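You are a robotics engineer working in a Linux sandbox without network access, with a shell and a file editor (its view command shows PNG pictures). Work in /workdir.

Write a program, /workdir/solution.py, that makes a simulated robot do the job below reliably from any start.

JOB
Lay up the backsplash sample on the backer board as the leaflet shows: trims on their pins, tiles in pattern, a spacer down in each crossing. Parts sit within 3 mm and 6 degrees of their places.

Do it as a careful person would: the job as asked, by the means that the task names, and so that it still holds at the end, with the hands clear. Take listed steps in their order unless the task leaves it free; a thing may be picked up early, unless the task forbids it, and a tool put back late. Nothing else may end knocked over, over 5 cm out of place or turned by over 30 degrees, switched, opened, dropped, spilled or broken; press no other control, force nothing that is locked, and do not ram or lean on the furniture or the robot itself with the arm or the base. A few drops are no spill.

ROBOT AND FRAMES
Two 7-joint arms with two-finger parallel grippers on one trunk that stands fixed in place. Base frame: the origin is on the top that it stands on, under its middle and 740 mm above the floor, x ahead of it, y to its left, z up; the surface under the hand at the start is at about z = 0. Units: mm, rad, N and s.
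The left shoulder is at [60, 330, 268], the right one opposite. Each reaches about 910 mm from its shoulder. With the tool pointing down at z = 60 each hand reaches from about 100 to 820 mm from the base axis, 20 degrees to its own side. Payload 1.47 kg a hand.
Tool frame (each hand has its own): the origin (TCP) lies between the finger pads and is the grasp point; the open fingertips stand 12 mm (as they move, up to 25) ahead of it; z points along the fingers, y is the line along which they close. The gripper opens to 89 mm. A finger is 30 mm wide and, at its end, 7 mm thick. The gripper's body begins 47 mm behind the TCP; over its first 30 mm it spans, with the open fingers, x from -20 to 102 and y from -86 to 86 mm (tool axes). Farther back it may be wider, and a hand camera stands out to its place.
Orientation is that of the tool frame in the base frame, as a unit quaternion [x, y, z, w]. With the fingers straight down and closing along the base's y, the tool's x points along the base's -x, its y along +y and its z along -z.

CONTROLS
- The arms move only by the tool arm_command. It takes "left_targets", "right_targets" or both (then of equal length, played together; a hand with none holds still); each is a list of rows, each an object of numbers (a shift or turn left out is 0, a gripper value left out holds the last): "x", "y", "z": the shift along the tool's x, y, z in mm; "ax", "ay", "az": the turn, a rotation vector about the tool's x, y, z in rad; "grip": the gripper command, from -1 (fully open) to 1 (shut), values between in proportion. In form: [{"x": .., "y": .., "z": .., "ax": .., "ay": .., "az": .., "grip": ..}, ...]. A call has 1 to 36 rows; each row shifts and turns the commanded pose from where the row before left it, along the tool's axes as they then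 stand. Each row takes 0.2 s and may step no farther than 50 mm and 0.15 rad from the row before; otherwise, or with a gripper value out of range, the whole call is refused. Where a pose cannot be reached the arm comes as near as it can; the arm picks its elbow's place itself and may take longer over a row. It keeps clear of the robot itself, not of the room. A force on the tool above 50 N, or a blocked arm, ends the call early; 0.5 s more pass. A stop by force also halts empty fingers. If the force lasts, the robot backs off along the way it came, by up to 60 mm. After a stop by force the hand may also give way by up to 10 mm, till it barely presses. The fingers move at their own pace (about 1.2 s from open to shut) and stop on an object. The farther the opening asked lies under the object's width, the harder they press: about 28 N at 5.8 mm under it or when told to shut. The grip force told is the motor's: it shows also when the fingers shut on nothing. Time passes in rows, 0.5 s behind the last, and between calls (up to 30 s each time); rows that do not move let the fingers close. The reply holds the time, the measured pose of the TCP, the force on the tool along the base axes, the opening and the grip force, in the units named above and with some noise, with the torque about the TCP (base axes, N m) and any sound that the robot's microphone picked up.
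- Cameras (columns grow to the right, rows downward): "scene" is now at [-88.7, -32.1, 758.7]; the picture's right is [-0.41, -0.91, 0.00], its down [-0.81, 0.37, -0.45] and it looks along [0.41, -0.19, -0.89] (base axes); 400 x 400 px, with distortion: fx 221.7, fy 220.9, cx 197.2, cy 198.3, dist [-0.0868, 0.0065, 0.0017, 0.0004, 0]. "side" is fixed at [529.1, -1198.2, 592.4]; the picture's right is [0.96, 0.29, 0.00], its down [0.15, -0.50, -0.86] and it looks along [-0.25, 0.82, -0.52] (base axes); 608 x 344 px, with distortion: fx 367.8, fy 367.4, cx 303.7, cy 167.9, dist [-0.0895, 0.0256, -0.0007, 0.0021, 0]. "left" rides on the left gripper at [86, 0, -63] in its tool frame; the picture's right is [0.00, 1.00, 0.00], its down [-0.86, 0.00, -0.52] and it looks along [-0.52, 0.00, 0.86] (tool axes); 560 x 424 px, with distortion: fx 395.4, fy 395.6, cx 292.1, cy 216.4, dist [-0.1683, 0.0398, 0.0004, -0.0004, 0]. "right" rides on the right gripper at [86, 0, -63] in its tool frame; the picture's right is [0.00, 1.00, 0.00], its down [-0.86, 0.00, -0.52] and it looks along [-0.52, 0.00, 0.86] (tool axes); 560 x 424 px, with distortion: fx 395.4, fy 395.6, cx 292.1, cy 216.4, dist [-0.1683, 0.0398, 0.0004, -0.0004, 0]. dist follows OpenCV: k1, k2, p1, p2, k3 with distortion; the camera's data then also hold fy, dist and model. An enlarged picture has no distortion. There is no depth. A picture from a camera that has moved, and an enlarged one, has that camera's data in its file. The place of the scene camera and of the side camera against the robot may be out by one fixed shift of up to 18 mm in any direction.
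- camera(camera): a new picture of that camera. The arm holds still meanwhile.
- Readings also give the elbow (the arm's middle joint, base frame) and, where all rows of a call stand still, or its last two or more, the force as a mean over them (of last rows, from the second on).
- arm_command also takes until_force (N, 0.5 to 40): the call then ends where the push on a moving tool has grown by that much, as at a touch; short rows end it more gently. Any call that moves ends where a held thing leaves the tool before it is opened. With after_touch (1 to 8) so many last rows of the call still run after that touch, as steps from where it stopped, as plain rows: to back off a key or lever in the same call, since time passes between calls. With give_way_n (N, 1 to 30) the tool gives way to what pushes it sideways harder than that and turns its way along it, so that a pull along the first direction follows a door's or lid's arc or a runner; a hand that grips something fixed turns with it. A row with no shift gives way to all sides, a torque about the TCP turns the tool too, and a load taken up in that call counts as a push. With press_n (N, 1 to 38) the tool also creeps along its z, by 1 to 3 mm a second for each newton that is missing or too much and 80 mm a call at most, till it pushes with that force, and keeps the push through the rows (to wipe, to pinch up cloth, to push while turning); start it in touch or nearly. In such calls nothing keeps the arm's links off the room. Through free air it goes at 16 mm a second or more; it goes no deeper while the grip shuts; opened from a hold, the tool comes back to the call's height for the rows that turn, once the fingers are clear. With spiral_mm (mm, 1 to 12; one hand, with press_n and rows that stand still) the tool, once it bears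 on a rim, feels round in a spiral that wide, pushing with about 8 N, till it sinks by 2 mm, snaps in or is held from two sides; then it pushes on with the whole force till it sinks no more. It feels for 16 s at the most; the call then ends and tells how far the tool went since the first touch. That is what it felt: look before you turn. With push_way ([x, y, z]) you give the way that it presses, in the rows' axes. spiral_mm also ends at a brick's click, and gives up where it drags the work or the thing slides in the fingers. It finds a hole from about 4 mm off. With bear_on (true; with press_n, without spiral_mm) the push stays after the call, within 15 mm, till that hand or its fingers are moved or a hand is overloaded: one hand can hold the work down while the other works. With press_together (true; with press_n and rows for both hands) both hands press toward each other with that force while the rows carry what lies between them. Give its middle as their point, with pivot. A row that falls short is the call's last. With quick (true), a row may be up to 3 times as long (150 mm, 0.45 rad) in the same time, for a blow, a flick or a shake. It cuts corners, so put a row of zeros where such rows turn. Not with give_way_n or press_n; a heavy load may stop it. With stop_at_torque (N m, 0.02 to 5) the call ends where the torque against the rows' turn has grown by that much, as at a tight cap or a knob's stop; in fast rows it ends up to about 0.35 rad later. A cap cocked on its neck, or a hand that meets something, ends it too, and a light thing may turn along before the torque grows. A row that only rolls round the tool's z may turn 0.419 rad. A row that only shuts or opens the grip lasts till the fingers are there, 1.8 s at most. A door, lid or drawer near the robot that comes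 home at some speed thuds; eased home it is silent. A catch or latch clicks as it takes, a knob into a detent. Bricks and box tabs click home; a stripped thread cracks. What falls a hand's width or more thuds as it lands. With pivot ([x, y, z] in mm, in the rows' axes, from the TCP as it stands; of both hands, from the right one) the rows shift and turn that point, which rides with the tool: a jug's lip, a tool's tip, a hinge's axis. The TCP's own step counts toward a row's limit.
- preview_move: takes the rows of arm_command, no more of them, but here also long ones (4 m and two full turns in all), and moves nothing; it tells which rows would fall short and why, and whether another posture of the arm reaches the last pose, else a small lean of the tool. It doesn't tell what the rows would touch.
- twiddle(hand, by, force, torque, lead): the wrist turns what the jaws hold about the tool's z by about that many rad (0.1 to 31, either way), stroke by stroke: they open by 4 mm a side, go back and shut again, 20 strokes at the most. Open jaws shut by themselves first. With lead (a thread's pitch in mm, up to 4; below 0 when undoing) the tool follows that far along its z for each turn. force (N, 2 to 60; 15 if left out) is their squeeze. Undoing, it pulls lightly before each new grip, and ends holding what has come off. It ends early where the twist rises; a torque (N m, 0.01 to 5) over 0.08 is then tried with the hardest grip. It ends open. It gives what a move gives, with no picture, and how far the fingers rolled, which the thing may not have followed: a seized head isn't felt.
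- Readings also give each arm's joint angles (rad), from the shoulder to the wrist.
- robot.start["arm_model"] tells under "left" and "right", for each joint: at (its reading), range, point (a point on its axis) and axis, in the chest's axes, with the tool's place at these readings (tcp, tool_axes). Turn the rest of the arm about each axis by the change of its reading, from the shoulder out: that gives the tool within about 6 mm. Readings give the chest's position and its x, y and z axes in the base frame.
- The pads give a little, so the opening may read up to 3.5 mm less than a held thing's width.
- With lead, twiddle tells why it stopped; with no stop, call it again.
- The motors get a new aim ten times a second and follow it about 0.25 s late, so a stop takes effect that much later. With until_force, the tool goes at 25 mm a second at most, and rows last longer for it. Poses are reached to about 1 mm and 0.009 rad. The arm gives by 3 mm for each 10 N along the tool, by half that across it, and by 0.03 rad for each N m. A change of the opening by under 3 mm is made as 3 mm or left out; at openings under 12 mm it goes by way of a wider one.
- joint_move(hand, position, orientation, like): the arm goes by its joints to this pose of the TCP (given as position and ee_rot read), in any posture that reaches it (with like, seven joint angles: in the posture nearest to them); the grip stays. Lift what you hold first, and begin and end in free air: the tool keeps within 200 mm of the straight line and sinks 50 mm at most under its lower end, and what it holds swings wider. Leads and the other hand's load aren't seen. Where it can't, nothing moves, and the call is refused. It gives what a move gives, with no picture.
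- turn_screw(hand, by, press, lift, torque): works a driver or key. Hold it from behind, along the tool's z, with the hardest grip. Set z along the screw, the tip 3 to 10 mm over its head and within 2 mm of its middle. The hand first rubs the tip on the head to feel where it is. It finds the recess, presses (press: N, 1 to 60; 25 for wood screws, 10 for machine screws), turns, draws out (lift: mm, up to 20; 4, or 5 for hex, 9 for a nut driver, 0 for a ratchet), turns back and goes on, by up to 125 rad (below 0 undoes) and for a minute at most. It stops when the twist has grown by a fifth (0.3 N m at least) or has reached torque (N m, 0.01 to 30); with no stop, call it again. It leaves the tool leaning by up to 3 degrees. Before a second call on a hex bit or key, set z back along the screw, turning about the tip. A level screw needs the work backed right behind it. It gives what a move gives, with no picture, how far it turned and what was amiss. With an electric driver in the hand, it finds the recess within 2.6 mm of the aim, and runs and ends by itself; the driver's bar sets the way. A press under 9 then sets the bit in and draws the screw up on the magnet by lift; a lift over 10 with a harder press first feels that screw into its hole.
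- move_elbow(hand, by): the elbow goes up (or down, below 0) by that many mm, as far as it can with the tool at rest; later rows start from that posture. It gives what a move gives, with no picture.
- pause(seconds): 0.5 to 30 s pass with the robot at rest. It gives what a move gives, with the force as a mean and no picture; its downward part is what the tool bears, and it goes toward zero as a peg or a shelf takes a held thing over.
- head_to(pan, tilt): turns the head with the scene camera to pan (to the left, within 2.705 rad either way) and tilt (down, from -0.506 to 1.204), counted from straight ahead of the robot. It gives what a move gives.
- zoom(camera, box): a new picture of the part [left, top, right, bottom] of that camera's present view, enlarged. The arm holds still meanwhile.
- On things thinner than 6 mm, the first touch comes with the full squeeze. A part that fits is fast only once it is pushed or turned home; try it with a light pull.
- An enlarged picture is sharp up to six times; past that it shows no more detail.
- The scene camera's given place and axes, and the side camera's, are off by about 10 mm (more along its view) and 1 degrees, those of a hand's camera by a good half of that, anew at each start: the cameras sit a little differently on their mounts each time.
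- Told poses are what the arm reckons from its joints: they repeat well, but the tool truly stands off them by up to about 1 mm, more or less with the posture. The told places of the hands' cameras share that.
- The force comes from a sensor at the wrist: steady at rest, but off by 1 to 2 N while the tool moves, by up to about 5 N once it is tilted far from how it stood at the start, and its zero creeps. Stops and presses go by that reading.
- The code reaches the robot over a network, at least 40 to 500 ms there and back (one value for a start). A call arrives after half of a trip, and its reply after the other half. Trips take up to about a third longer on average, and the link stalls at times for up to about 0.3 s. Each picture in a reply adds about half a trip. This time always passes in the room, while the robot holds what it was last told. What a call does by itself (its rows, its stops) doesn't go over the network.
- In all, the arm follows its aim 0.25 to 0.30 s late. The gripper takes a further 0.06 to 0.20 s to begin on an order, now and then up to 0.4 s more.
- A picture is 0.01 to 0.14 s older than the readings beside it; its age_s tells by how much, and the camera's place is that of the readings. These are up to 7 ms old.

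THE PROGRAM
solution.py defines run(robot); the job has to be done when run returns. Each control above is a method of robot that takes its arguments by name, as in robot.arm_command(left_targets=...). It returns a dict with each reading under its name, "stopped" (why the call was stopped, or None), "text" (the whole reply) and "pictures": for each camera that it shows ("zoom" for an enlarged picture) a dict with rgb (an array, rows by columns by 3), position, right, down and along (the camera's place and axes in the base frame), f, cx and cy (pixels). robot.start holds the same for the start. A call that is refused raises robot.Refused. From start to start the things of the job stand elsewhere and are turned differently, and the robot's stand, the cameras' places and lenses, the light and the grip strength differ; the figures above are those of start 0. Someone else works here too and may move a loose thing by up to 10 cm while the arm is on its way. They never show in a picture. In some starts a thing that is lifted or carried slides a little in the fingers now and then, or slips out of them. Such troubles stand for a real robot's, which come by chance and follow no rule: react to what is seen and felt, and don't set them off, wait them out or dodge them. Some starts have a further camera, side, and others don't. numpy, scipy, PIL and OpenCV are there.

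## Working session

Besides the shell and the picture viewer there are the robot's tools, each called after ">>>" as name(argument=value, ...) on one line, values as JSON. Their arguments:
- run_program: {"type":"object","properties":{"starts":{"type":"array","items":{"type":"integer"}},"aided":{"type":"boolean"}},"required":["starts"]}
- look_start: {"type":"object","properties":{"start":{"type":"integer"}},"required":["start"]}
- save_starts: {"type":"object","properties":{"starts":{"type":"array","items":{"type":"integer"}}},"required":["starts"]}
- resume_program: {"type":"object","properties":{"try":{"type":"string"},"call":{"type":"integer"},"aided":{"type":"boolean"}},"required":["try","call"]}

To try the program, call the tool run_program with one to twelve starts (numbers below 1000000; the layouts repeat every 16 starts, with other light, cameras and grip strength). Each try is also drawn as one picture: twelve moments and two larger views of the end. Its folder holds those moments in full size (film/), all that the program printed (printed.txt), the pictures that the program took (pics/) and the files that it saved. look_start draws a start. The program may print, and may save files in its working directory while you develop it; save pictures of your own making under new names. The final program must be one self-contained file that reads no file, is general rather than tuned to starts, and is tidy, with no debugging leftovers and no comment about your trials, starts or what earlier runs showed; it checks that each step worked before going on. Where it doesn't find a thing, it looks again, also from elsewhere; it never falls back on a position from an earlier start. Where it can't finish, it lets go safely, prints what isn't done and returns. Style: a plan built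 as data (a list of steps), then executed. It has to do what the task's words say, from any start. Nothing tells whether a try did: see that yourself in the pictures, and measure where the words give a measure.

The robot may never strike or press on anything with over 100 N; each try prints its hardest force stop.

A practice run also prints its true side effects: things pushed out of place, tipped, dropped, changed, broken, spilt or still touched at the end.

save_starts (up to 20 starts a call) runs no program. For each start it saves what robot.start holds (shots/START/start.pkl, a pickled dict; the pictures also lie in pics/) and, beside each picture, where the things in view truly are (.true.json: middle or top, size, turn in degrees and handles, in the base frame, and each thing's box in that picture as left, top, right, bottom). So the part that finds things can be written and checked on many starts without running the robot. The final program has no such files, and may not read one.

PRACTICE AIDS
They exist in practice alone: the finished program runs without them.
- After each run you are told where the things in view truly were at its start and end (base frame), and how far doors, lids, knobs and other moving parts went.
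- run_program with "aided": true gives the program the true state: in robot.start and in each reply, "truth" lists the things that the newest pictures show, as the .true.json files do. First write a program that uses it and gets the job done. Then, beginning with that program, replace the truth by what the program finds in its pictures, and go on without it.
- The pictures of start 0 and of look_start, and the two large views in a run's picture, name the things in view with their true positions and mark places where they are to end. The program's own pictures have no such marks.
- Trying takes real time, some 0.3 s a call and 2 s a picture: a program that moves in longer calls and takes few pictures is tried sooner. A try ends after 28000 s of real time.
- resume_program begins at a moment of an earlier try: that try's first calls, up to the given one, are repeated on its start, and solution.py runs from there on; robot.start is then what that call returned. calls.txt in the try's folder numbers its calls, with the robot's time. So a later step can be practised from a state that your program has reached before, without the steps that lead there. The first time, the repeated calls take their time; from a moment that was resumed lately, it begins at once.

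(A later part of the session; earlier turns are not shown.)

```bash
cd /workdir && cat src/p1_geometry.py src/p2_things.py
```

```text
"""Lay up the backsplash sample: two trims, twelve tiles and six spacers on the backer board.

The hand cameras find the board, the leaflet (an obstacle) and the loose parts, and are calibrated
on the board's own lines.  PLAN is then worked off step by step.  Every part is lined up with the
board in one picture, set down by touch and looked at again before the next step begins.

Units are mm and rad.  Poses are 4 x 4 matrices, in the base frame unless said otherwise.
"""
import copy
import itertools
from dataclasses import dataclass, field, replace

import cv2
import numpy as np
from scipy.ndimage import gaussian_filter1d
from scipy.optimize import linprog
from scipy.spatial import ConvexHull
from scipy.spatial.transform import Rotation

# ------------------------------------------------------------------------------------ geometry

PI = np.pi
FINGERS_DOWN = np.diag([1.0, -1.0, -1.0, 1.0])


def pose(x=0.0, y=0.0, z=0.0, yaw=0.0):
    c, s = np.cos(yaw), np.sin(yaw)
    return np.array([[c, -s, 0, x], [s, c, 0, y], [0, 0, 1, z], [0, 0, 0, 1.0]])


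def twist(change):
    """The pose given by a shift and a rotation vector."""
    result = np.eye(4)
    result[:3, :3] = cv2.Rodrigues(np.array(change[3:], float))[0]
    result[:3, 3] = change[:3]
    return result


def untwist(frame):
    return np.concatenate([frame[:3, 3], cv2.Rodrigues(frame[:3, :3])[0].ravel()])


def frame_of(position, axes):
    result = np.eye(4)
    result[:3, :3] = Rotation.from_matrix(np.transpose(axes)).as_matrix()
    result[:3, 3] = position
    return result


def inverse(frame):
    return np.linalg.inv(frame)


def apply(frame, points):
    return np.asarray(points, float) @ frame[:3, :3].T + frame[:3, 3]


def heading(frame):
    return np.arctan2(frame[1, 0], frame[0, 0])


def level(frame):
    return pose(*frame[:3, 3], heading(frame))


def tilt(frame):
    return np.arccos(min(abs(frame[2, 2]), 1))


def raised(frame, by):
    return pose(z=by) @ frame


def at_height(frame, z):
    return raised(frame, z - frame[2, 3])


def wrap(angle, period=2 * PI):
    return (angle + period / 2) % period - period / 2


def pitched(angle):
    return twist([0, 0, 0, 0, angle, 0])


def rolled(angle):
    return twist([0, 0, 0, angle, 0, 0])


def turned_like(frame, model, period):
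    """The frame, turned by whole periods to head as nearly as it can like the model."""
    turn = heading(model) - heading(frame)
    return frame @ pose(yaw=turn - wrap(turn, period))


def norm(vectors):
    return np.linalg.norm(vectors, axis=-1)


def unit(vectors):
    return vectors / np.maximum(norm(vectors), 1e-9)[..., None]


def apart(a, b):
    """The level distance between two poses."""
    return norm(a[:2, 3] - b[:2, 3])


def alike(a, b, distance, degrees):
    change = untwist(inverse(a) @ b)
    return norm(change[:3]) < distance and norm(change[3:]) < np.radians(degrees)


def between(a, b, step, turn):
    """Poses on the straight way from a to b, the last being b, at most step and turn apart."""
    change = untwist(inverse(a) @ b)
    count = int(np.ceil(max(norm(change[:3]) / step, norm(change[3:]) / turn, 1e-6)))
    return [a @ twist(change * k / count) for k in range(1, count + 1)]


def lattice(xs, ys, zs):
    return np.array(list(itertools.product(xs, ys, zs)), float)


class Solid:
    """A convex body."""

    def __init__(self, corners):
        self.hull = ConvexHull(corners)
        self.planes = np.unique(self.hull.equations.round(5), axis=0)
        self.middle = (self.hull.max_bound + self.hull.min_bound) / 2
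        self.half = (self.hull.max_bound - self.hull.min_bound) / 2
        self.frame = np.eye(4)
        self.depth = 1.0        # it hides a point if it is met within this share of the way there

    def at(self, frame):
        moved = copy.copy(self)
        moved.frame = frame @ self.frame
        return moved

    def grown(self, by):
        larger = copy.copy(self)
        larger.planes, larger.half = self.planes - (0, 0, 0, by), self.half + by
        return larger

    def as_backdrop(self):
        """The body as one that also hides what is in front of it, by being of the same colour."""
        backdrop = copy.copy(self)
        backdrop.depth = np.inf
        return backdrop

    def distance(self, points):
        """How far the points lie from the body's bounding box."""
        local = apply(inverse(self.frame), points) - self.middle
        return norm(np.maximum(np.abs(local) - self.half, 0))

    def passage(self, starts, ends):
        """The share of their way at which rays enter the body; infinite where they miss it."""
        back = inverse(self.frame)
        starts = apply(back, starts)
        rate = (apply(back, ends) - starts) @ self.planes[:, :3].T
        cut = -(0.15 + self.planes[:, 3] + starts @ self.planes[:, :3].T) / np.where(rate == 0, 1e-9, rate)
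        enter = np.where(rate < 0, cut, 0).max(axis=-1)
        return np.where(enter < np.where(rate >= 0, cut, np.inf).min(axis=-1), enter, np.inf)

    def hides(self, eye, points):
        return self.passage(eye, points) < self.depth

    def top(self, points):
        """The height of the body's upper side over or under the points; zero beside it."""
        feet = points * (1, 1, 0)
        return np.maximum(100.15 - 100 * self.passage(feet + (0, 0, 100), feet), 0)


def block(*layers):
    """A body about the z axis from layers of (half length, half width, z)."""
    return Solid(np.vstack([lattice((-x, x), (-y, y), (z,)) for x, y, z in layers]))


def box(half_length, half_width, bottom, top):
    return block((half_length, half_width, bottom), (half_length, half_width, top))


def drum(*layers):
    """A round body about the z axis from layers of (radius, z)."""
    angles = np.arange(32) * PI / 16
    return Solid([(r * np.cos(a), r * np.sin(a), z) for r, z in layers for a in angles])


# A sketch is an array of marks by which a thing is recognised.  Each mark holds a point, the way
# its edge runs, the normals of the two faces that meet there, and a tint: weights on the logarithms
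# of red, green and blue whose sum falls by about one across the edge, from the thing outward.

def stroke(a, b, normals, tint, step):
    a, b = np.array(a, float), np.array(b, float)
    count = max(1, round(norm(b - a) / step))
    return np.array([[a + (b - a) * (k + 0.5) / count, unit(b - a), *normals, tint]
                     for k in range(count)])


def drawn_line(a, b, tint, step):
    return stroke(a, b, ((0, 0, 1), (0, 0, -1)), tint, step)


def placed_sketch(frame, sketch):
    moved = sketch.copy()
    moved[:, :4] = sketch[:, :4] @ frame[:3, :3].T
    moved[:, 0] += frame[:3, 3]
    return moved


def outline(solid, tint, step):
    hull, strokes = solid.hull, []
    for face, neighbours in enumerate(hull.neighbors):
        for corner, other in enumerate(neighbours):
            normals = hull.equations[[face, other], :3]
            if face < other and normals[0] @ normals[1] < 0.999:
                a, b = hull.points[np.delete(hull.simplices[face], corner)]
                strokes.append(stroke(a, b, normals, tint, step))
    return placed_sketch(solid.frame, np.concatenate(strokes))


@dataclass
class Model:
    """What a thing looks like: its sketch, and the bodies of it that may hide some of its marks."""
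    sketch: np.ndarray
    bodies: tuple = ()


def rim_probes(half_length, half_width, inside, outside, step):
    """Pairs of points just inside and just outside a rectangle."""
    pairs = []
    for sign in (-1, 1):
        for x in np.linspace(inside - half_length, half_length - inside, round(2 * half_length / step)):
            pairs.append([(x, sign * (half_width - inside)), (x, sign * (half_width + outside))])
        for y in np.linspace(inside - half_width, half_width - inside, max(3, round(2 * half_width / step))):
            pairs.append([(sign * (half_length - inside), y), (sign * (half_length + outside), y)])
    return np.array(pairs)


# -------------------------------------------------------------------------- the things and the plan

@dataclass(eq=False)
class Kind:
    """A sort of part.  Its frame lies in the middle of its underside, x along its length."""
    name: str
    body: Solid
    model: Model
    tint: np.ndarray
    hue: tuple                  # ranges of log(red / green) and log(green / blue) against grey
    width: float                # between the finger pads
    tip_height: float           # of the fingertips over its underside, when it is held
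    shifts: tuple               # how far from its middle, toward the camera, it may be gripped
    probes: np.ndarray = None
    symmetry: float = PI
    sides: int = 2              # the number of ways round that the hand can take it
    leans: tuple = (0,)         # of the hand that takes it, about the line between the pads
    fallen_from: "Kind" = None  # for a part on its side: the kind that it is when upright
    righting: np.ndarray = field(default_factory=pose)      # let go in this pose, it comes to rest upright

    @property
    def upright(self):
        return self.fallen_from or self

    @property
    def is_spacer(self):
        return self.probes is None

    @property
    def height(self):
        return 2 * self.body.half[2]

    def has_shape_of(self, other):
        return self.upright.width == other.upright.width

    def footprint(self, margin, z=0.0):
        """Points all over its underside, widened by the margin."""
        return lattice(*(np.linspace(-half, half, int(half / 3) + 2) for half in self.body.half[:2] + margin), (z,))


def tile_kind(name, width, tint, hue):
    half, tint = width / 2, np.array(tint)
    body = block((52, half, 0), (52, half, 7.9), (50.9, half - 1.1, 9))
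    glaze = block((51.9, half - 0.1, 5.3), (51.9, half - 0.1, 7.9), (50.8, half - 1.2, 9))
    return Kind(name, body, Model(outline(glaze, tint, 3)), tint, hue, width, tip_height=0.6,
                shifts=(0, 15, -15, 30), probes=rim_probes(52, half, 3, 5, 9))


def trim_kind(name, lie, hole_ends, **grip):
    """A brass bar with two holes, which show at the given heights of the upright bar."""
    bar, tint = box(98, 8, 0, 12).at(lie), np.array([0, 3.0, -3.0])
    holes = [outline(drum((3.85, z - 0.05), (3.85, z + 0.05)).at(lie @ pose(x)), (-0.6, -0.6, 0), 1)
             for x in (-70, 70) for z in hole_ends]
    body = Solid(apply(lie, bar.hull.points))
    return Kind(name, body, Model(np.concatenate([outline(body, tint, 3), *holes]), [body]), tint,
                ((0.0, 0.45), (0.39, 2.0)), 2 * body.half[1], shifts=(5, 20, 35),
                probes=rim_probes(98, 8, 3, 13, 11), **grip)


def spacer_kind(name, body, lie, **grip):
    """A cross of blades under a flange and a knob.  The roll of a fallen one's blades is left open."""
    blade, tint = block((11, 0.75, 0), (11, 1.5, 2.3), (11, 1.5, 9)), np.array([1.4, -1.4, 0])
    head = [drum((11, 9), (11, 10.5)), drum((7, 10), (7, 26.6), (5.6, 28))]
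    cross = [blade, blade.at(pose(yaw=PI / 2))]
    drawn, plain = (head, [drum((11, 0), (11, 9))]) if tilt(lie) else (cross + head, [])
    model = Model(np.concatenate([outline(lump.at(lie), tint, 1) for lump in drawn]),
                  [lump.at(lie).as_backdrop() for lump in drawn + plain])
    return Kind(name, body, model, tint, ((0.55, 3.0), (-0.4, 0.4)), 14, **grip)


GREEN = tile_kind("green tile", 50, (-3.5, 3.5, 0), ((-0.7, -0.11), (0.03, 0.45)))
WHITE = tile_kind("white tile", 50, (0, 0, 2.2), ((-0.08, 0.07), (-0.1, 0.1)))
LINER = tile_kind("blue liner", 34, (-1.8, 0, 1.8), ((-1.5, -0.04), (-1.2, -0.14)))
TRIM = trim_kind("trim", pose(), [12], tip_height=1.2)
SPACER = spacer_kind("spacer", box(11, 11, 0, 28), pose(),
                     tip_height=11.6, shifts=(0,), symmetry=PI / 2, sides=8, leans=(0, 0.22, -0.22))
ON_ITS_EDGE = pose(0, 6, 8) @ rolled(PI / 2)
ON_ITS_RIMS = pose(-2.75, 0, 10.67) @ pitched(1.815) @ pose(z=-10.5)
FALLEN = {
    TRIM: trim_kind("fallen trim", ON_ITS_EDGE, [0, 12], tip_height=8.0, fallen_from=TRIM,
                    righting=pose(0, -8, 1.5) @ rolled(PI / 4) @ pose(0, 8) @ inverse(ON_ITS_EDGE)),
    SPACER: spacer_kind("fallen spacer", box(15.6, 11, 0, 24), ON_ITS_RIMS, tip_height=1.2, shifts=(12.5,),
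                        symmetry=2 * PI, sides=1, leans=(-0.28,), fallen_from=SPACER,
                        righting=pose(9.5) @ pitched(0.35) @ pose(-9.5) @ inverse(ON_ITS_RIMS)),
}
KINDS = (GREEN, WHITE, LINER, TRIM, SPACER)

# The board's frame lies on the table under its middle, x along the batten and y away from it.
BOARD_TOP = 12.0
SLAB = block((185, 115, 0), (185, 115, 11), (184, 114, BOARD_TOP))
BATTEN = block((160, 9, 11), (160, 9, 18), (159.2, 8.2, 19)).at(pose(y=-104))
PINS = [box(4, 4, 11, 22).at(pose(x, y)) for x in (-169.4, 169.4) for y in (-67, 73)]
NOT_WOOD = np.array([-2.8, 0, 2.8])
WOOD_HUE = ((0.07, 0.26), (0.14, 0.36))
INK = np.array([-4.0, -4.0, -4.0])
BOARD_SKETCH = np.concatenate(
    [[mark for mark in outline(SLAB, NOT_WOOD, 5) if mark[0, 1] > -110 or abs(mark[0, 0]) > 165],
     [mark for mark in outline(BATTEN, -NOT_WOOD, 6) if mark[0, 1] > -97 or abs(mark[0, 0]) > 159]]
    + [drawn_line((-157, y, BOARD_TOP), (157, y, BOARD_TOP), INK, 4) for y in (-43, 11, 49, 103)]
    + [drawn_line((x, -88, BOARD_TOP), (x, 104, BOARD_TOP), INK, 4) for x in (-54, 54)])
BOARD_PROBES = np.array(
    [pair for pair in rim_probes(185, 115, 6, 14, 20) if pair[1, 1] > -115]
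    + [[(x, -88), (x, -104)] for x in range(-150, 151, 20)]
    + [[(s * 174, y), (s * 146, y)] for s in (-1, 1) for y in (-101, -104, -107, -110)])

# The leaflet is a card that leans back on a foot; its frame lies in the middle of its lower edge.
CARD = box(212, 150, -3, 0).at(twist([0, 75, 130, PI / 3, 0, 0]))
CARD_FOOT = box(213, 50, 0, 165).at(pose(y=150))
CARD_MODEL = Model(np.array([mark for mark in outline(CARD, NOT_WOOD, 8) if mark[0, 2] < 90]))
LEAFLET_SHAPE = Solid(np.vstack([lattice((-222, 222), (-8, 205), (-1,)), lattice((-222, 222), (145, 160), (272,))]))
LEAFLET_PROBES = np.array(
    [[(x, 7), (x, -7)] for x in range(-200, 201, 20)]
    + [[(s * 202, y), (s * 222, y)] for s in (-1, 1) for y in (3, 6, 9, 12)])

JOINT = 4.0
FINGER_ROOM = 15.0


@dataclass(frozen=True)
class Step:
    """One part and its place on the board."""
    name: str
    kind: Kind
    x: float
    y: float
    yaw: float = 0.0
    lead: float = 0.0           # a tile is set down this far out, for the finger, and pushed home
    then_check: bool = False    # whether the whole board is looked over after this step

    @property
    def place(self):
        return pose(self.x, self.y, BOARD_TOP, self.yaw)


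def row(number, y, ends, middle, lead=FINGER_ROOM - JOINT):
    places = (("left", -108.2, ends), ("right", 108.2, ends), ("middle", 0, middle))
    return [Step(f"{side} {kind.name} of row {number}", kind, x, y, lead=lead) for side, x, kind in places]


def checked(*steps):
    return [*steps[:-1], replace(steps[-1], then_check=True)]


PLAN = [
    Step("left trim", TRIM, -169.4, 3, PI / 2),
    Step("right trim", TRIM, 169.4, 3, PI / 2),
    *checked(*row(1, -69.9, ends=WHITE, middle=GREEN, lead=FINGER_ROOM),
             *row(2, -15.7, ends=GREEN, middle=WHITE),
             *row(3, 30.5, ends=LINER, middle=LINER),
             *row(4, 76.7, ends=WHITE, middle=GREEN)),
    *checked(*(Step(f"{side} spacer over row {number}", SPACER, x, y)
               for number, y in ((1, -42.8), (2, 11.4), (3, 49.6)) for side, x in (("left", -54), ("right", 54)))),
]


@dataclass(eq=False)
class Part:
    kind: Kind
    at: np.ndarray
    seen_from: float = np.inf   # the camera's distance when it was measured

    @property
    def solid(self):
        return self.kind.body.at(self.at)

    def may_be(self, kind, at):
        """Whether something of that kind at that pose has to be this part."""
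        overlaps = self.solid.distance(at[:3, 3]) < 3 and abs((at - self.at)[2, 3]) < 3
        return kind.has_shape_of(self.kind) and (overlaps or apart(at, self.at) < 20)


class Setback(Exception):
    """Something did not go as meant; the step may be tried again."""
```

```bash
cd /workdir && cat src/p3_vision.py src/p4_arm.py
```

```text
# -------------------------------------------------------------------------------------- vision

def spread(x, y, z, roll, pitch, yaw):
    """How far a guessed pose may be out, in mm and degrees."""
    return np.array([x, y, z, *np.radians([roll, pitch, yaw])])


def settle(errors, spreads, scale):
    """Robust least squares for changes that are expected to be within spreads of zero."""
    change = np.zeros(len(spreads))
    steps = np.eye(len(spreads)) * 1e-3
    for _ in range(4):
        now = errors(change * spreads)
        slope = np.array([errors((change + step) * spreads) - now for step in steps]).T * 1e3
        move = np.zeros(len(spreads))
        for _ in range(4):
            weighted = slope.T / (1 + ((now + slope @ move) / scale) ** 2) ** 2
            move = -np.linalg.solve(weighted @ slope + np.eye(len(spreads)), weighted @ now + change)
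        change += move
        if np.abs(slope @ move).max(initial=0) < 0.5:
            break
    return change * spreads


def strongest(profiles, is_line, offsets, expected, reaches, least):
    """Where each profile falls (or, for a line, peaks) most within reach; not a number if nowhere."""
    response = np.where(is_line[:, None], -gaussian_filter1d(profiles, 2.2, order=2) * 20,
                        -gaussian_filter1d(profiles, 2.0, order=1) * 7)
    before, peak, after = response[:, :-2], response[:, 1:-1], response[:, 2:]
    distance = np.abs(offsets[1:-1] - np.reshape(expected, (-1, 1))) / reaches[:, None]
    merit = np.minimum(peak, 1.2) * (1 - 0.4 * distance)
    merit *= (peak > least) & (peak >= before) & (peak > after) & (distance <= 1)
    best = np.arange(len(merit)), merit.argmax(axis=1)
    bend = np.minimum(before[best] - 2 * peak[best] + after[best], -1e-9)
    return np.where(merit[best] > 0, offsets[1:-1][best[1]] + 0.25 * (before[best] - after[best]) / bend, np.nan)


@dataclass
class Match:
    """The marks of a sketch that were found in a picture."""
    points: np.ndarray
    pixels: np.ndarray
    normals: np.ndarray
    in_view: int


@dataclass
class Fit:
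    at: np.ndarray
    match: Match
    hits: int
    pinning: int                # the hits that would tell of a shift in the way that shows least

    @property
    def support(self):
        return self.hits / max(self.match.in_view, 1)

    @property
    def merit(self):
        return 2 * self.hits - self.match.in_view


class Picture:
    """A hand camera's picture, with what is needed to measure in it."""

    def __init__(self, shot, arm):
        self.arm = arm
        self.rgb = shot["rgb"]
        self.told = frame_of(shot["position"], [shot["right"], shot["down"], shot["along"]])
        self.focal = np.array([shot["f"], shot.get("fy", shot["f"])])
        self.centre = np.array([shot["cx"], shot["cy"]])
        self.lens = shot.get("dist", np.zeros(5))
        self.tool = arm.tool
        self.fingers = [finger.at(arm.tool) for finger in finger_shapes(arm.opening)]
        self.logs = np.log(self.rgb.astype(np.float32) + 3)

    @property
    def camera(self):
        return self.told @ self.arm.mount

    @property
    def eye(self):
        return self.camera[:3, 3]

    def pixels(self, points, camera=None):
        local = apply(inverse(self.camera if camera is None else camera), points)
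        depth = np.maximum(local[..., 2], 1e-3)
        x, y = np.clip(local[..., 0] / depth, -1.3, 1.3), np.clip(local[..., 1] / depth, -1.3, 1.3)
        k1, k2, p1, p2, k3 = self.lens
        r2 = x * x + y * y
        gain = 1 + r2 * (k1 + r2 * (k2 + r2 * k3))
        bent = [x * gain + 2 * p1 * x * y + p2 * (r2 + 2 * x * x),
                y * gain + 2 * p2 * x * y + p1 * (r2 + 2 * y * y)]
        return np.stack(bent, axis=-1) * self.focal + self.centre

    def shows(self, points, solids=()):
        pixels, eye = self.pixels(points), self.eye
        shown = ((pixels > 4) & (pixels < np.array(self.rgb.shape[1::-1]) - 5)).all(axis=-1)
        for solid in (*self.fingers, *solids):
            shown[shown] = ~solid.hides(eye, points[shown])
        return shown

    def sample(self, pixels):
        pixels = pixels.astype(np.float32)
        return cv2.remap(self.logs, pixels[..., 0], pixels[..., 1], cv2.INTER_LINEAR,
                         borderMode=cv2.BORDER_REPLICATE)

    def tones(self, points):
        """The logarithms of the colours at the points, counted from the board's grey."""
        return self.sample(self.pixels(points)[None])[0] - self.arm.grey

    def match(self, model, at, reach, solids):
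        """Look for the model's visible marks within reach of where they are expected."""
        marks, eye = placed_sketch(at, model.sketch), self.eye
        facing = np.einsum("nfk,nk->nf", marks[:, 2:4], eye - marks[:, 0]) > 0
        keep = facing[:, 0] != facing[:, 1]
        keep[keep] = self.shows(marks[keep, 0], solids)
        for body in model.bodies:
            keep[keep] = ~body.at(at).hides(eye, marks[keep, 0])
        if not keep.any():
            return Match(np.zeros((0, 3)), np.zeros((0, 2)), np.zeros((0, 2)), 0)
        points, ways, first, second, tints = marks[keep].transpose(1, 0, 2)
        is_line = norm(first + second) < 1e-6
        outward = unit(np.cross(ways, points - eye))
        outward *= np.where(((first + second) * outward).sum(axis=1) < 0, -1, 1)[:, None]
        pixels = self.pixels(points)
        along = unit(self.pixels(points + 0.1 * ways) - pixels)
        normals = along[:, ::-1] * (-1, 1)
        per_mm = ((self.pixels(points + 0.1 * outward) - pixels) * normals).sum(axis=1) * 10
        normals *= np.sign(per_mm)[:, None]
        reaches = np.clip(reach * np.abs(per_mm), 1.5, 40)
        offsets = np.arange(-np.ceil(reaches.max()) - 4, np.ceil(reaches.max()) + 4.1, 0.5)
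        across = pixels[:, None] + normals[:, None] * offsets[:, None]
        slide = along[:, None] * np.where(is_line, 1.6, 0.5)[:, None, None]
        colours = np.mean([self.sample(across + k * slide) for k in range(-2, 3)], axis=0)
        # Edges are picked in the logarithms, which do not mind the light, and placed in plain colours,
        # where blur favours neither side.
        rough = strongest(np.einsum("nsk,nk->ns", colours, tints), is_line, offsets, 0, reaches, 0.28)
        rows = np.flatnonzero(np.isfinite(rough))
        middle = colours[rows, np.searchsorted(offsets, rough[rows])]
        plain = np.einsum("nsk,nk->ns", np.exp(colours[rows] - middle[:, None]), tints[rows])
        fine = strongest(plain, is_line[rows], offsets, rough[rows], np.full(len(rows), 2.0), 0.1)
        found = pixels[rows] + normals[rows] * np.where(np.isfinite(fine), fine, rough[rows])[:, None]
        return Match(model.sketch[keep, 0][rows], found, normals[rows], len(points))

    def errors(self, match, at, camera=None):
        return ((self.pixels(apply(at, match.points), camera) - match.pixels) * match.normals).sum(axis=1)

    def fit(self, model, guess, spreads, reach, solids=(), pivot=None):
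        """The pose near the guess at which the model agrees best with the picture.

        The spreads hold in the axes of the pivot, which is the thing's own frame if left out.
        """
        pivot = guess if pivot is None else pivot
        rest = inverse(pivot) @ guess
        per_mm = self.focal[0] / norm(guess[:3, 3] - self.eye)
        at = guess
        for width in (reach, reach / 2, reach / 4, 1.0):
            match = self.match(model, at, max(width, 1.0), solids)
            change = settle(lambda c: self.errors(match, pivot @ twist(c) @ rest),
                            spreads, max(1.2, width * per_mm))
            at = pivot @ twist(change) @ rest
        hit, *shifted = [np.abs(self.errors(match, at @ shift)) < max(1.4, 0.5 * per_mm)
                         for shift in (pose(), pose(x=3), pose(y=3))]
        return Fit(at, match, hit.sum(), min((hit & ~still).sum() for still in shifted))


def has_hue(tones, hue):
    (least_red, most_red), (least_yellow, most_yellow) = hue
    red, yellow = tones[..., 0] - tones[..., 1], tones[..., 1] - tones[..., 2]
    return (red > least_red) & (red < most_red) & (yellow > least_yellow) & (yellow < most_yellow)


class TopView:
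    """A picture as seen from straight above, on the plane z, in cells of the given size."""

    def __init__(self, picture, z, cell, solids):
        eye, way = picture.eye, picture.camera[:3, 2]
        half = 1.15 * (eye[2] - z)
        middle = eye + way * (z - eye[2]) / way[2]
        steps = np.arange(-half, half, cell)
        self.cell = cell
        self.points = middle + np.stack(np.meshgrid(steps, steps, [0.0], indexing="ij"), axis=-1)[:, :, 0]
        self.valid = picture.shows(self.points, solids)
        self.tones = cv2.GaussianBlur(picture.sample(picture.pixels(self.points)), (0, 0), 0.8)
        self.tones -= picture.arm.grey

    def scan(self, probes, tint, seeds, yaws, least):
        """Poses, best first, at which the tint falls between the probes' points, with their scores."""
        margin = int(norm(probes).max() / self.cell) + 2
        values = np.pad(np.where(self.valid, self.tones @ tint, np.nan), margin, constant_values=np.nan)
        stride, values = values.shape[1], values.ravel().astype(np.float32)
        cells = np.argwhere(seeds)
        cells = cells[cells.sum(axis=1) % 2 == 0]
        if not len(cells):
            return []
        starts = ((cells + margin) @ (stride, 1))[:, None]
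        scores = []
        for yaw in yaws:
            offsets = np.rint(probes @ pose(yaw=yaw)[:2, :2].T / self.cell).astype(int) @ (stride, 1)
            fall = np.clip(values[starts + offsets[:, 0]] - values[starts + offsets[:, 1]], 0, 1)
            scores.append(np.where(np.isnan(fall), 0.15, fall).mean(axis=1))
        best_yaw, scores = np.argmax(scores, axis=0), np.max(scores, axis=0)
        points, found = self.points[cells[:, 0], cells[:, 1]], []
        while scores.max() > least:
            best = scores.argmax()
            at = pose(*points[best, :2], 0, yaws[best_yaw[best]])
            found.append((at, scores[best]))
            scores[(np.abs(apply(inverse(at), points)[:, :2]) < np.abs(probes).max(axis=(0, 1))).all(axis=1)] = 0
        return found

    def guesses(self, kind):
        """Rough poses of the parts of a kind."""
        coloured = (has_hue(self.tones, kind.hue) & self.valid).astype(np.uint8)
        if kind.probes is not None:
            window = round(30 / self.cell)
            seeds = cv2.blur(coloured.astype(np.float32), (window, window)) > 0.3
            yaws = np.arange(0, PI, 3.6 / kind.body.half[0])
            return [at for at, _ in self.scan(kind.probes, kind.tint, seeds, yaws, 0.52)]
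        count, labels = cv2.connectedComponents(coloured)
        blobs = [self.points[labels == label] for label in range(1, count)]
        return [pose(*blob.mean(axis=0)[:2]) for blob in blobs if 180 < len(blob) * self.cell ** 2 < 2200]


# ---------------------------------------------------------------------------------------- arms

WIDEST = 88.9
FINGER_THICKNESS = 7.7
FINGER_WIDTH = 25.0                 # near its tip
WRIST_LENGTH = 247.0                # from the TCP back to the sixth joint
UPRIGHT_WRIST = 0.0
FLIPPED_WRISTS = (2.8, -2.8)        # angles of the fifth joint with which the hand gets close to its base
UPPER_ARM = (*((along, 0, 50) for along in range(0, 251, 50)), *((along, 75, 50) for along in (0, 55, 110)))
FOREARM = (*((back, 0, 52) for back in range(0, 351, 50)), (0, -52, 40), (50, -52, 36), (100, -35, 36))
HEAD_POST = (box(56, 38, 0, 125).at(pose(-30)), box(62, 35, 0, 860).at(pose(-70)))


def fingertip(opening):
    """How far the fingertips stand ahead of the TCP."""
    return np.interp(opening, (0, 15, 33, 50, 67, 89), (24.6, 25.6, 25.3, 23.5, 20, 13))


def finger_shapes(opening):
    """The two fingers in the tool's frame, a little larger than they are."""
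    tip = fingertip(opening)
    layers = ((12, 10, tip + 1.5), (17, 17, tip - 14), (17, 32, -47))
    return [Solid(np.vstack([lattice((-x, x), side * (opening / 2 + np.array([-1.2, y])), (z,))
                             for x, y, z in layers])) for side in (-1, 1)]


def hand_balls(opening):
    """Balls (x, y, z, radius) in the tool's frame that fill the gripper and its camera."""
    tip, y = fingertip(opening), opening / 2
    finger = [(x, y + 4, tip - 4, 4) for x in (-9, -3, 3, 9)]
    finger += [ball for x in (-7, 7) for ball in ((x, y + 7.5, tip - 16, 7), (x, y + 7, tip - 24, 9))]
    finger += [(0, y + 13, tip - 48, 19), (0, max(y + 18, 40), -62, 24), (0, 22, -105, 38)]
    body = [(86, 0, -68, 23), (84, 0, -80, 20), (55, 0, -90, 28), (-40, 0, -96, 24), (-40, 0, -114, 24),
            (0, -48, -172, 16), (0, 0, -150, 42), (0, 0, -195, 42), (0, 0, -247, 48)]
    return np.array([(x, side * y, z, r) for x, y, z, r in finger for side in (-1, 1)] + body)


class Arm:
    """One arm: its kinematics, its latest readings and its moves."""

    def __init__(self, robot, side):
        self.robot, self.side = robot, side
        model = robot.start["arm_model"][side]
        chest = frame_of(robot.start["chest position"], robot.start["chest axes"])
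        self.zero, self.limits = np.array(model["at"]), np.array(model["range"])
        self.pivots = apply(chest, model["point"])
        self.axes = unit(np.array(model["axis"]) @ chest[:3, :3].T)
        self.tool_at_zero = chest @ frame_of(model["tcp"], model["tool_axes"])
        self.screws = np.zeros((7, 4, 4))
        self.screws[:, :3, :3] = np.cross(np.eye(3), self.axes[:, None])
        self.screws[:, :3, 3] = np.cross(self.pivots, self.axes)
        self.base = self.pivots[0, :2]
        self.sense = np.sign(self.axes[0, 2])
        self.column = np.array([(*self.base, 30 + 40 * k, r) for k, r in enumerate((90, 90, 78, 76, 72, 64, 56))])
        self.column_shape = drum((70, -1), (66, 40), (62, 330)).at(pose(*self.base))
        self.mount = np.eye(4)                          # the camera's true place from its told one
        self.grey = np.log([118, 110, 98])              # the board as this camera shows it
        self.board = None                               # the board as this arm reckons it
        self.read(robot.start)
        self.aim = self.tool                            # the commanded pose, which rows go on from
        self.rest = self.angles                         # its posture while the other arm works
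        self.trail = []                                 # postures that it came by, as a way back

    # Kinematics.

    def links(self, angles):
        turn = (np.asarray(angles) - self.zero)[..., None, None]
        frames = np.eye(4) + np.sin(turn) * self.screws + (1 - np.cos(turn)) * (self.screws @ self.screws)
        for k in range(1, 7):
            frames[..., k, :, :] = frames[..., k - 1, :, :] @ frames[..., k, :, :]
        return frames

    def joint_places(self, frames):
        return np.einsum("...kij,kj->...ki", frames[..., :3, :3], self.pivots) + frames[..., :3, 3]

    def tool_at(self, angles):
        return self.links(angles)[..., 6, :, :] @ self.tool_at_zero

    def solve(self, goal, angles, still=()):
        """The nearest joint angles that reach the goal without moving the joints named in still."""
        angles = np.array(angles, float)
        for _ in range(30):
            frames = self.links(angles)
            tool = frames[6] @ self.tool_at_zero
            error = np.concatenate([(goal - tool)[:3, 3] / 300,
                                    cv2.Rodrigues(goal[:3, :3] @ tool[:3, :3].T)[0].ravel()])
            if norm(error) < 1e-3:
                return angles
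            axes = np.einsum("kij,kj->ki", frames[:, :3, :3], self.axes)
            slope = np.hstack([np.cross(axes, tool[:3, 3] - self.joint_places(frames)) / 300, axes])
            slope[list(still)] = 0
            move = slope @ np.linalg.solve(slope.T @ slope + 1e-4 * np.eye(6), error)
            angles += move * min(1, 0.4 / np.abs(move).max())
        return None

    def allows(self, angles):
        return angles is not None and (np.abs(angles - self.limits.mean(axis=1))
                                       < np.ptp(self.limits, axis=1) / 2 - 0.025).all()

    def polar(self, frame):
        x, y = frame[:2, 3] - self.base
        return np.hypot(x, y), np.arctan2(y, x)

    def polar_pose(self, radius, bearing, z, yaw):
        x, y = self.base + radius * np.array([np.cos(bearing), np.sin(bearing)])
        return pose(x, y, z, yaw) @ FINGERS_DOWN

    def posture(self, goal, wrist):
        """Joint angles for the goal with the elbow up and the fifth joint at the given angle."""
        bearing = self.polar(goal)[1]
        roll = wrap(self.sense * (bearing - heading(goal)) + wrist)
        bend = 1.2 if wrist == UPRIGHT_WRIST else -0.5
        angles = self.solve(goal, (self.sense * bearing, 0, 0, 2.0, wrist, bend, roll), still=(4,))
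        if angles is not None:
            angles[6] = wrap(angles[6])
        return angles if self.allows(angles) else None

    def track(self, path, angles):
        """The postures that the arm goes through along a path, or None if it cannot."""
        postures = []
        for goal in path:
            free = self.solve(goal, angles)
            angles = free if self.allows(free) else self.solve(goal, angles, still=(4,))
            if not self.allows(angles):
                return None
            postures.append(angles)
        return np.array(postures)

    def paths(self, start, end, angles):
        """Groups of like ways for the tool between two poses; long ones swing round the arm's base."""
        (r0, b0), (r1, b1) = self.polar(start), self.polar(end)
        roll = wrap(angles[6] + self.sense * (b1 - b0 - heading(end) + heading(start))) - angles[6]
        turn = b1 - b0 - self.sense * roll
        if apart(start, end) < 190 and abs(turn) < 0.8:
            return [[between(start, end, 30, 0.14)]]

        def curve(middle, bulge):
            sweep = max(r0, r1, middle) * (abs(b1 - b0) + abs(bulge))
            count = int(max(np.hypot(abs(r0 - middle) + abs(r1 - middle), sweep) / 26, abs(turn) / 0.135)) + 2
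            path = []
            for share in np.linspace(0, 1, count)[1:-1]:
                weights = np.array([1, 3, 3, 1]) * share ** np.arange(4) * (1 - share) ** np.arange(4)[::-1]
                radius, bearing = weights @ [(r0, b0), (middle, b0 + bulge), (middle, b1 + bulge), (r1, b1)]
                z = start[2, 3] + (end - start)[2, 3] * share
                path.append(self.polar_pose(radius, bearing, z, heading(start) + turn * share))
            return [*path, end]

        return [[curve(middle, bulge) for bulge in (0, 0.2, -0.2)] for middle in ((r0 + r1) / 2, r0, r1, 200, 450, 620)]

    def link_balls(self, postures):
        """Balls (x, y, z, radius) along the upper arm and the forearm, with their one-sided brackets."""
        frames = self.links(postures)
        _, shoulder, _, elbow, _, wrist, _ = np.moveaxis(self.joint_places(frames), -2, 0)
        axes = self.sense * np.einsum("...kij,kj->k...i", frames[..., :3, :3], self.axes)
        balls = [(shoulder + along * axes[2] + aside * axes[1], radius) for along, aside, radius in UPPER_ARM]
        balls += [(elbow + aside * axes[3], 48) for aside in (-66, -20, 28)]
        balls += [(wrist - back * axes[4] + aside * axes[5], radius) for back, aside, radius in FOREARM]
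        return np.stack([np.insert(centre, 3, radius, axis=-1) for centre, radius in balls], axis=-2)

    # Readings and moves.

    def read(self, reply):
        turn = Rotation.from_quat(reply[f"{self.side}_ee_rot"]).as_matrix()
        self.tool = frame_of(reply[f"{self.side}_position"], turn.T)
        self.angles = np.array(reply[f"{self.side}_joint angles"])
        self.opening = reply[f"{self.side}_width"]
        self.stopped = reply["stopped"]

    def rows(self, path):
        steps = [untwist(inverse(a) @ b) for a, b in zip([self.aim, *path], path)]
        return [dict(zip(("x", "y", "z", "ax", "ay", "az"), map(float, step))) for step in steps]

    def follow(self, stops, step=42.0, opening=None, **options):
        """Move the tool straight from stop to stop.  Tells whether nothing stopped it."""
        path = [self.aim]
        for stop in stops:
            path += between(path[-1], stop, step, 0.145)
        for first in range(1, len(path), 36):
            part = path[first:first + 36]
            rows = self.rows(part)
            if opening is not None:
                rows[0]["grip"] = self.grip_value(opening)
            self.read(self.robot.arm_command(**{f"{self.side}_targets": rows}, **options))
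            if self.stopped:
                self.take_up_aim([self.aim, *part])
                return False
            self.aim = part[-1]
        return True

    def take_up_aim(self, path):
        """After a stop, the commanded pose lies on the path as far as the tool got."""
        dense = [goal for a, b in zip(path, path[1:]) for goal in between(a, b, 0.5, 0.005)]
        gaps = [norm(untwist(inverse(goal) @ self.tool) * (1, 1, 1, 100, 100, 100)) for goal in dense]
        self.aim = dense[np.argmin(gaps)] if min(gaps) < 2.5 else self.tool

    def go(self, *stops, **options):
        """Move the tool through free air, and see that it arrives."""
        goal = stops[-1]
        for way in (stops, [goal]):
            if self.follow(way, **options) and not alike(goal, self.tool, 3, 1.7):      # it may still be on its way
                self.read(self.robot.pause(seconds=1))
            if self.stopped:
                break
            if alike(goal, self.tool, 3, 1.7):
                return
            self.aim = self.tool
            if not alike(goal, self.tool, 15, 6):
                break
        raise Setback(f"the {self.side} hand did not get where it was sent")

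    def gets_along(self, stops, **options):
        try:
            self.go(*stops, **options)
        except Setback:
            return False
        return True

    def go_exactly(self, goal):
        """Go to the goal, and make up for it if the tool comes to rest beside it."""
        self.go(goal)
        off = self.tool[:2, 3] - goal[:2, 3]
        if norm(off) > 0.6:
            self.aim = pose(*off * 0.7) @ self.aim
            self.go(goal)

    def feel_down(self, by, force, slowly=3):
        """Lower the tool, the last bit slowly, till it meets something.  Tells how far short of by it stopped."""
        goal = raised(self.aim, -by)
        path = between(self.aim, raised(goal, min(slowly, by - 0.5)), 3.5, 1)
        self.follow(path + between(path[-1], goal, 1.51, 1), step=3.6, until_force=force)
        return self.tool[2, 3] - goal[2, 3]

    @staticmethod
    def grip_value(opening):
        return float(np.clip(1 - 2 * opening / WIDEST, -1, 1))

    def set_opening(self, opening):
        self.read(self.robot.arm_command(**{f"{self.side}_targets": [{"grip": self.grip_value(opening)}]}))

    def reaches(self, legs):
        """Ask the robot whether it can take the tool along the legs of a route."""
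        path, ends = sum(legs, []), np.cumsum([len(leg) for leg in legs]) - 1
        picks = np.union1d(ends, np.linspace(0, ends[-1], 37 - len(legs)).round().astype(int))
        reply = self.robot.preview_move(**{f"{self.side}_targets": self.rows([path[k] for k in picks])})
        return "fall short" not in reply["text"]

    def swing(self, angles, goal):
        """Go by the joints to the goal, in the given posture.  Tells whether that worked."""
        turn = Rotation.from_matrix(goal[:3, :3]).as_quat()
        try:
            self.read(self.robot.joint_move(hand=self.side, position=goal[:3, 3].tolist(),
                                            orientation=turn.tolist(), like=np.asarray(angles).tolist()))
        except self.robot.Refused:
            return False
        arrived = not self.stopped and norm((self.tool - goal)[:3, 3]) < 3
        self.aim = goal if arrived else self.tool
        # With the upper arm upright, the first and the third joint may stand in for each other.
        return arrived and np.abs(np.delete(self.angles - angles, (0, 2))).max() < 0.5

    def picture(self):
        return Picture(self.robot.camera(camera=self.side)["pictures"][self.side], self)
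```

```bash
cd /workdir && cat src/p5_mover.py
```

```text
# ------------------------------------------------------------------------------ motion planning

TALLEST = 290.0             # nothing on the bench stands higher
SAFE_HEIGHT = 350.0         # of the TCP
LOOK_HEIGHT = 100.0
CARRY_HEIGHT = 45.0         # of a carried part's underside
WIDE_BERTH = 25.0           # room left to tall things in passing, if it can be had
NARROW_BERTH = 10.0
RELEASE = 4.0               # the fingers open by this much to let a part go
LOOK, GRASP, LIFT, CARRY, HOVER, SEAT = range(6)        # the stops of a route that moves a part


def carried_along(frames, balls):
    """Where balls that ride with a frame are for each of its poses."""
    centres = np.einsum("...ij,bj->...bi", frames[..., :3, :3], balls[:, :3]) + frames[..., None, :3, 3]
    return np.concatenate([centres, np.broadcast_to(balls[:, 3:], (*centres.shape[:-1], 1))], axis=-1)


def gap(moving, fixed):
    """The least gap between two sets of balls, for each pose of the moving set."""
    return (norm(moving[:, :, None, :3] - fixed[:, :3]) - moving[..., 3:] - fixed[:, 3]).min(axis=(1, 2))


@dataclass
class Route:
    """One of the ways to do a manoeuvre: tool poses to pass, and what the hand does on them."""
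    stops: list
    opening: float
    cost: float = 0.0
    arm: Arm = None             # None leaves the choice free
    part: Part = None           # the part that the fingers may touch
    hold: np.ndarray = None     # the tool in the part's frame, if the part is carried
    turn: float = 0.0           # which of the part's like turns it is set down in
    legs: list = field(default_factory=list)

    def balls(self, stop):
        """The hand and its load on the way to a stop."""
        if self.hold is None or stop <= LIFT:
            return hand_balls(self.opening)
        if stop == SEAT:
            return hand_balls(self.part.kind.width + RELEASE)
        half = self.part.kind.body.half
        spans = [np.linspace(-h + 7, h - 7, int(h / 8) + 1) for h in half[:2]]
        centres = apply(inverse(self.hold), lattice(*spans, (10,)))
        return np.vstack([hand_balls(self.part.kind.width), np.c_[centres, np.full(len(centres), 10)]])


class Mover:
    """Moves one arm at a time clear of the bench's things, with the other one parked."""

    def __init__(self, robot):
        self.arms = [Arm(robot, side) for side in ("left", "right")]
        self.active = None
        self.tall = list(HEAD_POST)
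        self.worktop = None         # the area known to hold nothing but the board and the parts
        self.dead_ends = []         # postures to which no way was found

    def low_things(self, but=None):
        return []

    def add_to_worktop(self, points):
        known = [] if self.worktop is None else self.worktop.points[self.worktop.vertices]
        self.worktop = ConvexHull([*known, *points[:, :2]])

    def off_worktop(self, points):
        """How far the points lie outside the worktop; below zero inside it."""
        if self.worktop is None:
            return np.full(points.shape[:-1], np.inf)
        return (points[..., :2] @ self.worktop.equations[:, :2].T + self.worktop.equations[:, 2]).max(axis=-1)

    def other(self, arm):
        return self.arms[1 - self.arms.index(arm)]

    def tall_slack(self, hand):
        """The room that the hand's balls have left to the tall things, at each of its poses."""
        room = [(solid.distance(hand[..., :3]) - hand[..., 3]).min(axis=1) - 6 for solid in self.tall]
        return np.min(room + [gap(hand, arm.column) for arm in self.arms], axis=0)

    def hand_slack(self, hand, spare):
        """The room that the hand's balls have left at each pose: to tall things, and to low ones."""
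        centres, radii = hand[..., :3], hand[..., 3]
        low = [centres[..., 2] - np.clip(2.2 * (self.off_worktop(centres) - 60), 0.5, TALLEST)]
        if (centres[..., 2] - radii).min() < 50:
            low += [solid.distance(centres) for solid in self.low_things(spare)]
        return self.tall_slack(hand), (np.min(low, axis=0) - radii).min(axis=1)

    def berth(self, path, balls):
        """How widely the hand passes the tall things all along a path.  Near its ends, less room is as good."""
        hand = carried_along(np.array(path), balls)
        hand = np.concatenate(np.linspace(hand[:-1], hand[1:], 4, axis=1)[:, 1:])
        places = hand[..., :2].mean(axis=1)
        from_ends = np.minimum(norm(places - places[0]), norm(places - places[-1]))
        return min(WIDE_BERTH, *self.tall_slack(hand) / np.clip(from_ends / 100, 0.001, 1))

    def slack(self, arm, postures, balls, spare=None):
        """The room that the whole arm has left in each posture, with the other arm at its rest."""
        hand, links = carried_along(arm.tool_at(postures), balls), arm.link_balls(postures)
        tall, low = self.hand_slack(hand, spare)
        room = [solid.distance(links[..., :3]) - 10 for solid in self.tall]
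        room.append(links[..., 2] - np.clip(110 + self.off_worktop(links), 45, 110))
        other = self.other(arm)
        resting = np.vstack([other.link_balls(other.rest),
                             carried_along(other.tool_at(other.rest), hand_balls(WIDEST))])
        return np.min([tall, (np.min(room, axis=0) - links[..., 3]).min(axis=1),
                       gap(links, resting) - 20, gap(hand, resting) - 20], axis=0), low

    def swings_clear(self, arm, start, end, margin):
        """Whether a move by the joints is free, with the margin away from its ends."""
        postures = np.linspace(start, end, int(np.abs(end - start).max() / 0.025) + 2)
        tall, low = self.slack(arm, postures, hand_balls(arm.opening))
        places = arm.tool_at(postures)[:, :3, 3]
        from_ends = np.minimum(norm(places - places[0]), norm(places - places[-1]))
        needed = margin * np.minimum(from_ends / 100, 1) + min(tall[0], low[0], 0) - 0.1
        sunk = min(places[0, 2], places[-1, 2]) - places[:, 2].min()
        return (np.minimum(tall, low) >= needed).all() and sunk < 45

    @staticmethod
    def postures_round(arm, posture, sideways):
        """Postures above a given one and, if so wished, beside it."""
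        tool = arm.tool_at(posture)
        radius, bearing = arm.polar(tool)
        radii = np.unique([radius, *np.clip([radius - 100, radius + 130], 300, 530)])
        places = [(r, bearing, z) for z in (SAFE_HEIGHT + 20, 300, 210, 130) if z > tool[2, 3] for r in radii]
        if sideways:
            places += [(r, bearing + aside / r, tool[2, 3] + 20) for r in radii for aside in (-150, -60, 60, 150)]
        ways = [arm.solve(arm.polar_pose(*place, heading(tool)), posture, still=(4,)) for place in places]
        ways += [arm.posture(arm.polar_pose(r, bearing, SAFE_HEIGHT + 25, yaw), UPRIGHT_WRIST)
                 for r, yaw in ((np.clip(radius, 300, 530), heading(tool)), (330, bearing))]
        return [way for way in ways if arm.allows(way)]

    @staticmethod
    def postures_between(arm, start, end):
        """Postures on the direct way by the joints, with the hand lifted where that way dips."""
        ways = [arm.solve(at_height(arm.tool_at(way), SAFE_HEIGHT + 40), way) for way in np.linspace(start, end, 6)]
        return [way for way in ways if arm.allows(way)]

    def chain(self, arm, end):
        """The shortest list of postures by which the arm can swing to the end, or None."""
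        for margin, sideways in ((25, False), (6, False), (6, True)):
            chains, unreached = [[arm.angles]], None
            for chain in chains:
                if self.swings_clear(arm, chain[-1], end, margin):
                    return [*chain, end]
                if unreached is None:
                    unreached = [way for each in (arm.angles, end) for way in self.postures_round(arm, each, sideways)]
                    if sideways:
                        unreached += arm.trail[-8:] + self.postures_between(arm, arm.angles, end)
                free = [self.swings_clear(arm, chain[-1], way, margin) for way in unreached]
                chains += [[*chain, way] for way in itertools.compress(unreached, free)]
                unreached = [way for way, reached in zip(unreached, free) if not reached]
        return None

    def travel(self, arm, angles, goal):
        """Take the empty hand to the goal by the joints.  Tells whether that worked."""
        chain = self.chain(arm, angles)
        if chain is None:
            self.dead_ends.append(angles)
            return False
        arm.trail += chain
        postures = []
        for start, end in zip(chain, chain[1:]):
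            postures += list(np.linspace(start, end, int(abs(end[0] - start[0]) / 1.3) + 2)[1:])
        return all(arm.swing(posture, arm.tool_at(posture)) for posture in postures[:-1]) and arm.swing(angles, goal)

    def withdraw(self, arm, height=LOOK_HEIGHT):
        if arm.aim[2, 3] < height - 5:
            arm.gets_along([at_height(arm.aim, height)])

    def park(self, arm):
        self.withdraw(arm)
        for bearing in np.sign(arm.base[1]) * np.radians((95, 75, 115)):
            goal = arm.polar_pose(400, bearing, SAFE_HEIGHT + 50, bearing)
            if self.travel(arm, arm.posture(goal, UPRIGHT_WRIST), goal):
                arm.rest = arm.angles
                return True
        return False

    def leg(self, arm, angles, start, end, balls, spare):
        """The roomiest free path between two tool poses and the posture at its end, or None."""
        rated = [max(((self.berth([start, *path], balls), path) for path in group), key=lambda entry: entry[0])
                 for group in arm.paths(start, end, angles)]
        for berth, path in sorted(rated, key=lambda entry: -entry[0]):
            postures = arm.track(path, angles) if berth >= NARROW_BERTH else None
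            if postures is not None and np.min(self.slack(arm, postures, balls, spare)) >= 0:
                return path, postures[-1]
        return None, None

    def trace(self, arm, angles, route, start):
        """Go through a route in thought.  Gives its legs as lists of poses, or None."""
        legs = []
        for stop, ends in enumerate(zip([start, *route.stops], route.stops)):
            path, angles = self.leg(arm, angles, *ends, route.balls(stop), route.part)
            if path is None:
                return None
            legs.append(path)
        return legs

    def candidates(self, routes):
        """Routes with an arm and a wrist (None: as it stands), the most comfortable first."""
        ranked = []
        for route in routes:
            wrists = [stop @ pose(z=-WRIST_LENGTH) for stop in route.stops]
            farthest = 728 + 100 * max(tilt(stop) for stop in route.stops)
            for arm in [route.arm] if route.arm else self.arms:
                radii, bearings = np.transpose([arm.polar(wrist) for wrist in wrists])
                if radii.min() < 110 or radii.max() > farthest or np.abs(bearings).max() > 2.9:
                    continue
                cost = route.cost + 2 * (arm is not self.active) + max(radii.max() - 640, 0) / 50
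                cramped = max(260 - radii.min(), 0) / 25
                first = route.stops[0]
                if (arm is self.active and apart(first, arm.aim) < 130 and abs((first - arm.aim)[2, 3]) < 130
                        and abs(wrap(heading(first) - heading(arm.aim))) < 0.8):
                    ranked.append((cost - 1.5 + min(cramped, 1), route, arm, None))
                if radii.min() > 195:
                    twisted = np.abs(wrap(bearings - [heading(stop) for stop in route.stops])).max()
                    ranked.append((cost + cramped + max(twisted - 2.4, 0), route, arm, UPRIGHT_WRIST))
                if radii.max() < 570 and first[2, 3] < 260:
                    ranked += [(cost + 4, route, arm, wrist) for wrist in FLIPPED_WRISTS]
        return [entry[1:] for entry in sorted(ranked, key=lambda entry: entry[0])]

    def ways(self, routes):
        """The routes that can be done, each with its arm and first posture, best first."""
        fitting = {}
        for route, arm, wrist in self.candidates(routes):
            if id(route) not in fitting:
                fitting[id(route)] = all(
                    np.min(self.hand_slack(carried_along(stop[None], route.balls(k)), route.part)) >= 0
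                    for k, stop in enumerate(route.stops))
            if not fitting[id(route)]:
                continue
            angles = arm.angles if wrist is None else arm.posture(route.stops[0], wrist)
            if angles is None or wrist is not None and any(norm(angles - end) < 0.1 for end in self.dead_ends):
                continue
            legs = self.trace(arm, angles, route, arm.aim if wrist is None else route.stops[0])
            if legs:
                yield replace(route, arm=arm, legs=legs), None if wrist is None else angles

    def possible(self, routes):
        return next(self.ways(routes), None) is not None

    def enter(self, routes):
        """Bring a hand to the first stop of the best route.  Gives that route, or None."""
        for route, angles in itertools.islice(self.ways(routes), 8):
            arm = route.arm
            if self.active not in (None, arm) and not self.park(self.active):
                raise Setback("an arm cannot be parked")
            self.active = arm
            if angles is None:
                arm.trail.append(arm.angles)
                arrived = arm.gets_along(route.legs[0], opening=route.opening)
            else:
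                self.withdraw(arm, min(LOOK_HEIGHT, route.stops[0][2, 3]))
                if abs(arm.opening - route.opening) > 4:
                    arm.set_opening(route.opening)
                arrived = self.travel(arm, angles, route.stops[0])
            if arrived and abs(arm.opening - route.opening) > 4:
                arm.set_opening(route.opening)
            if arrived and (len(route.legs) == 1 or arm.reaches(route.legs[1:])):
                return route
        return None
```

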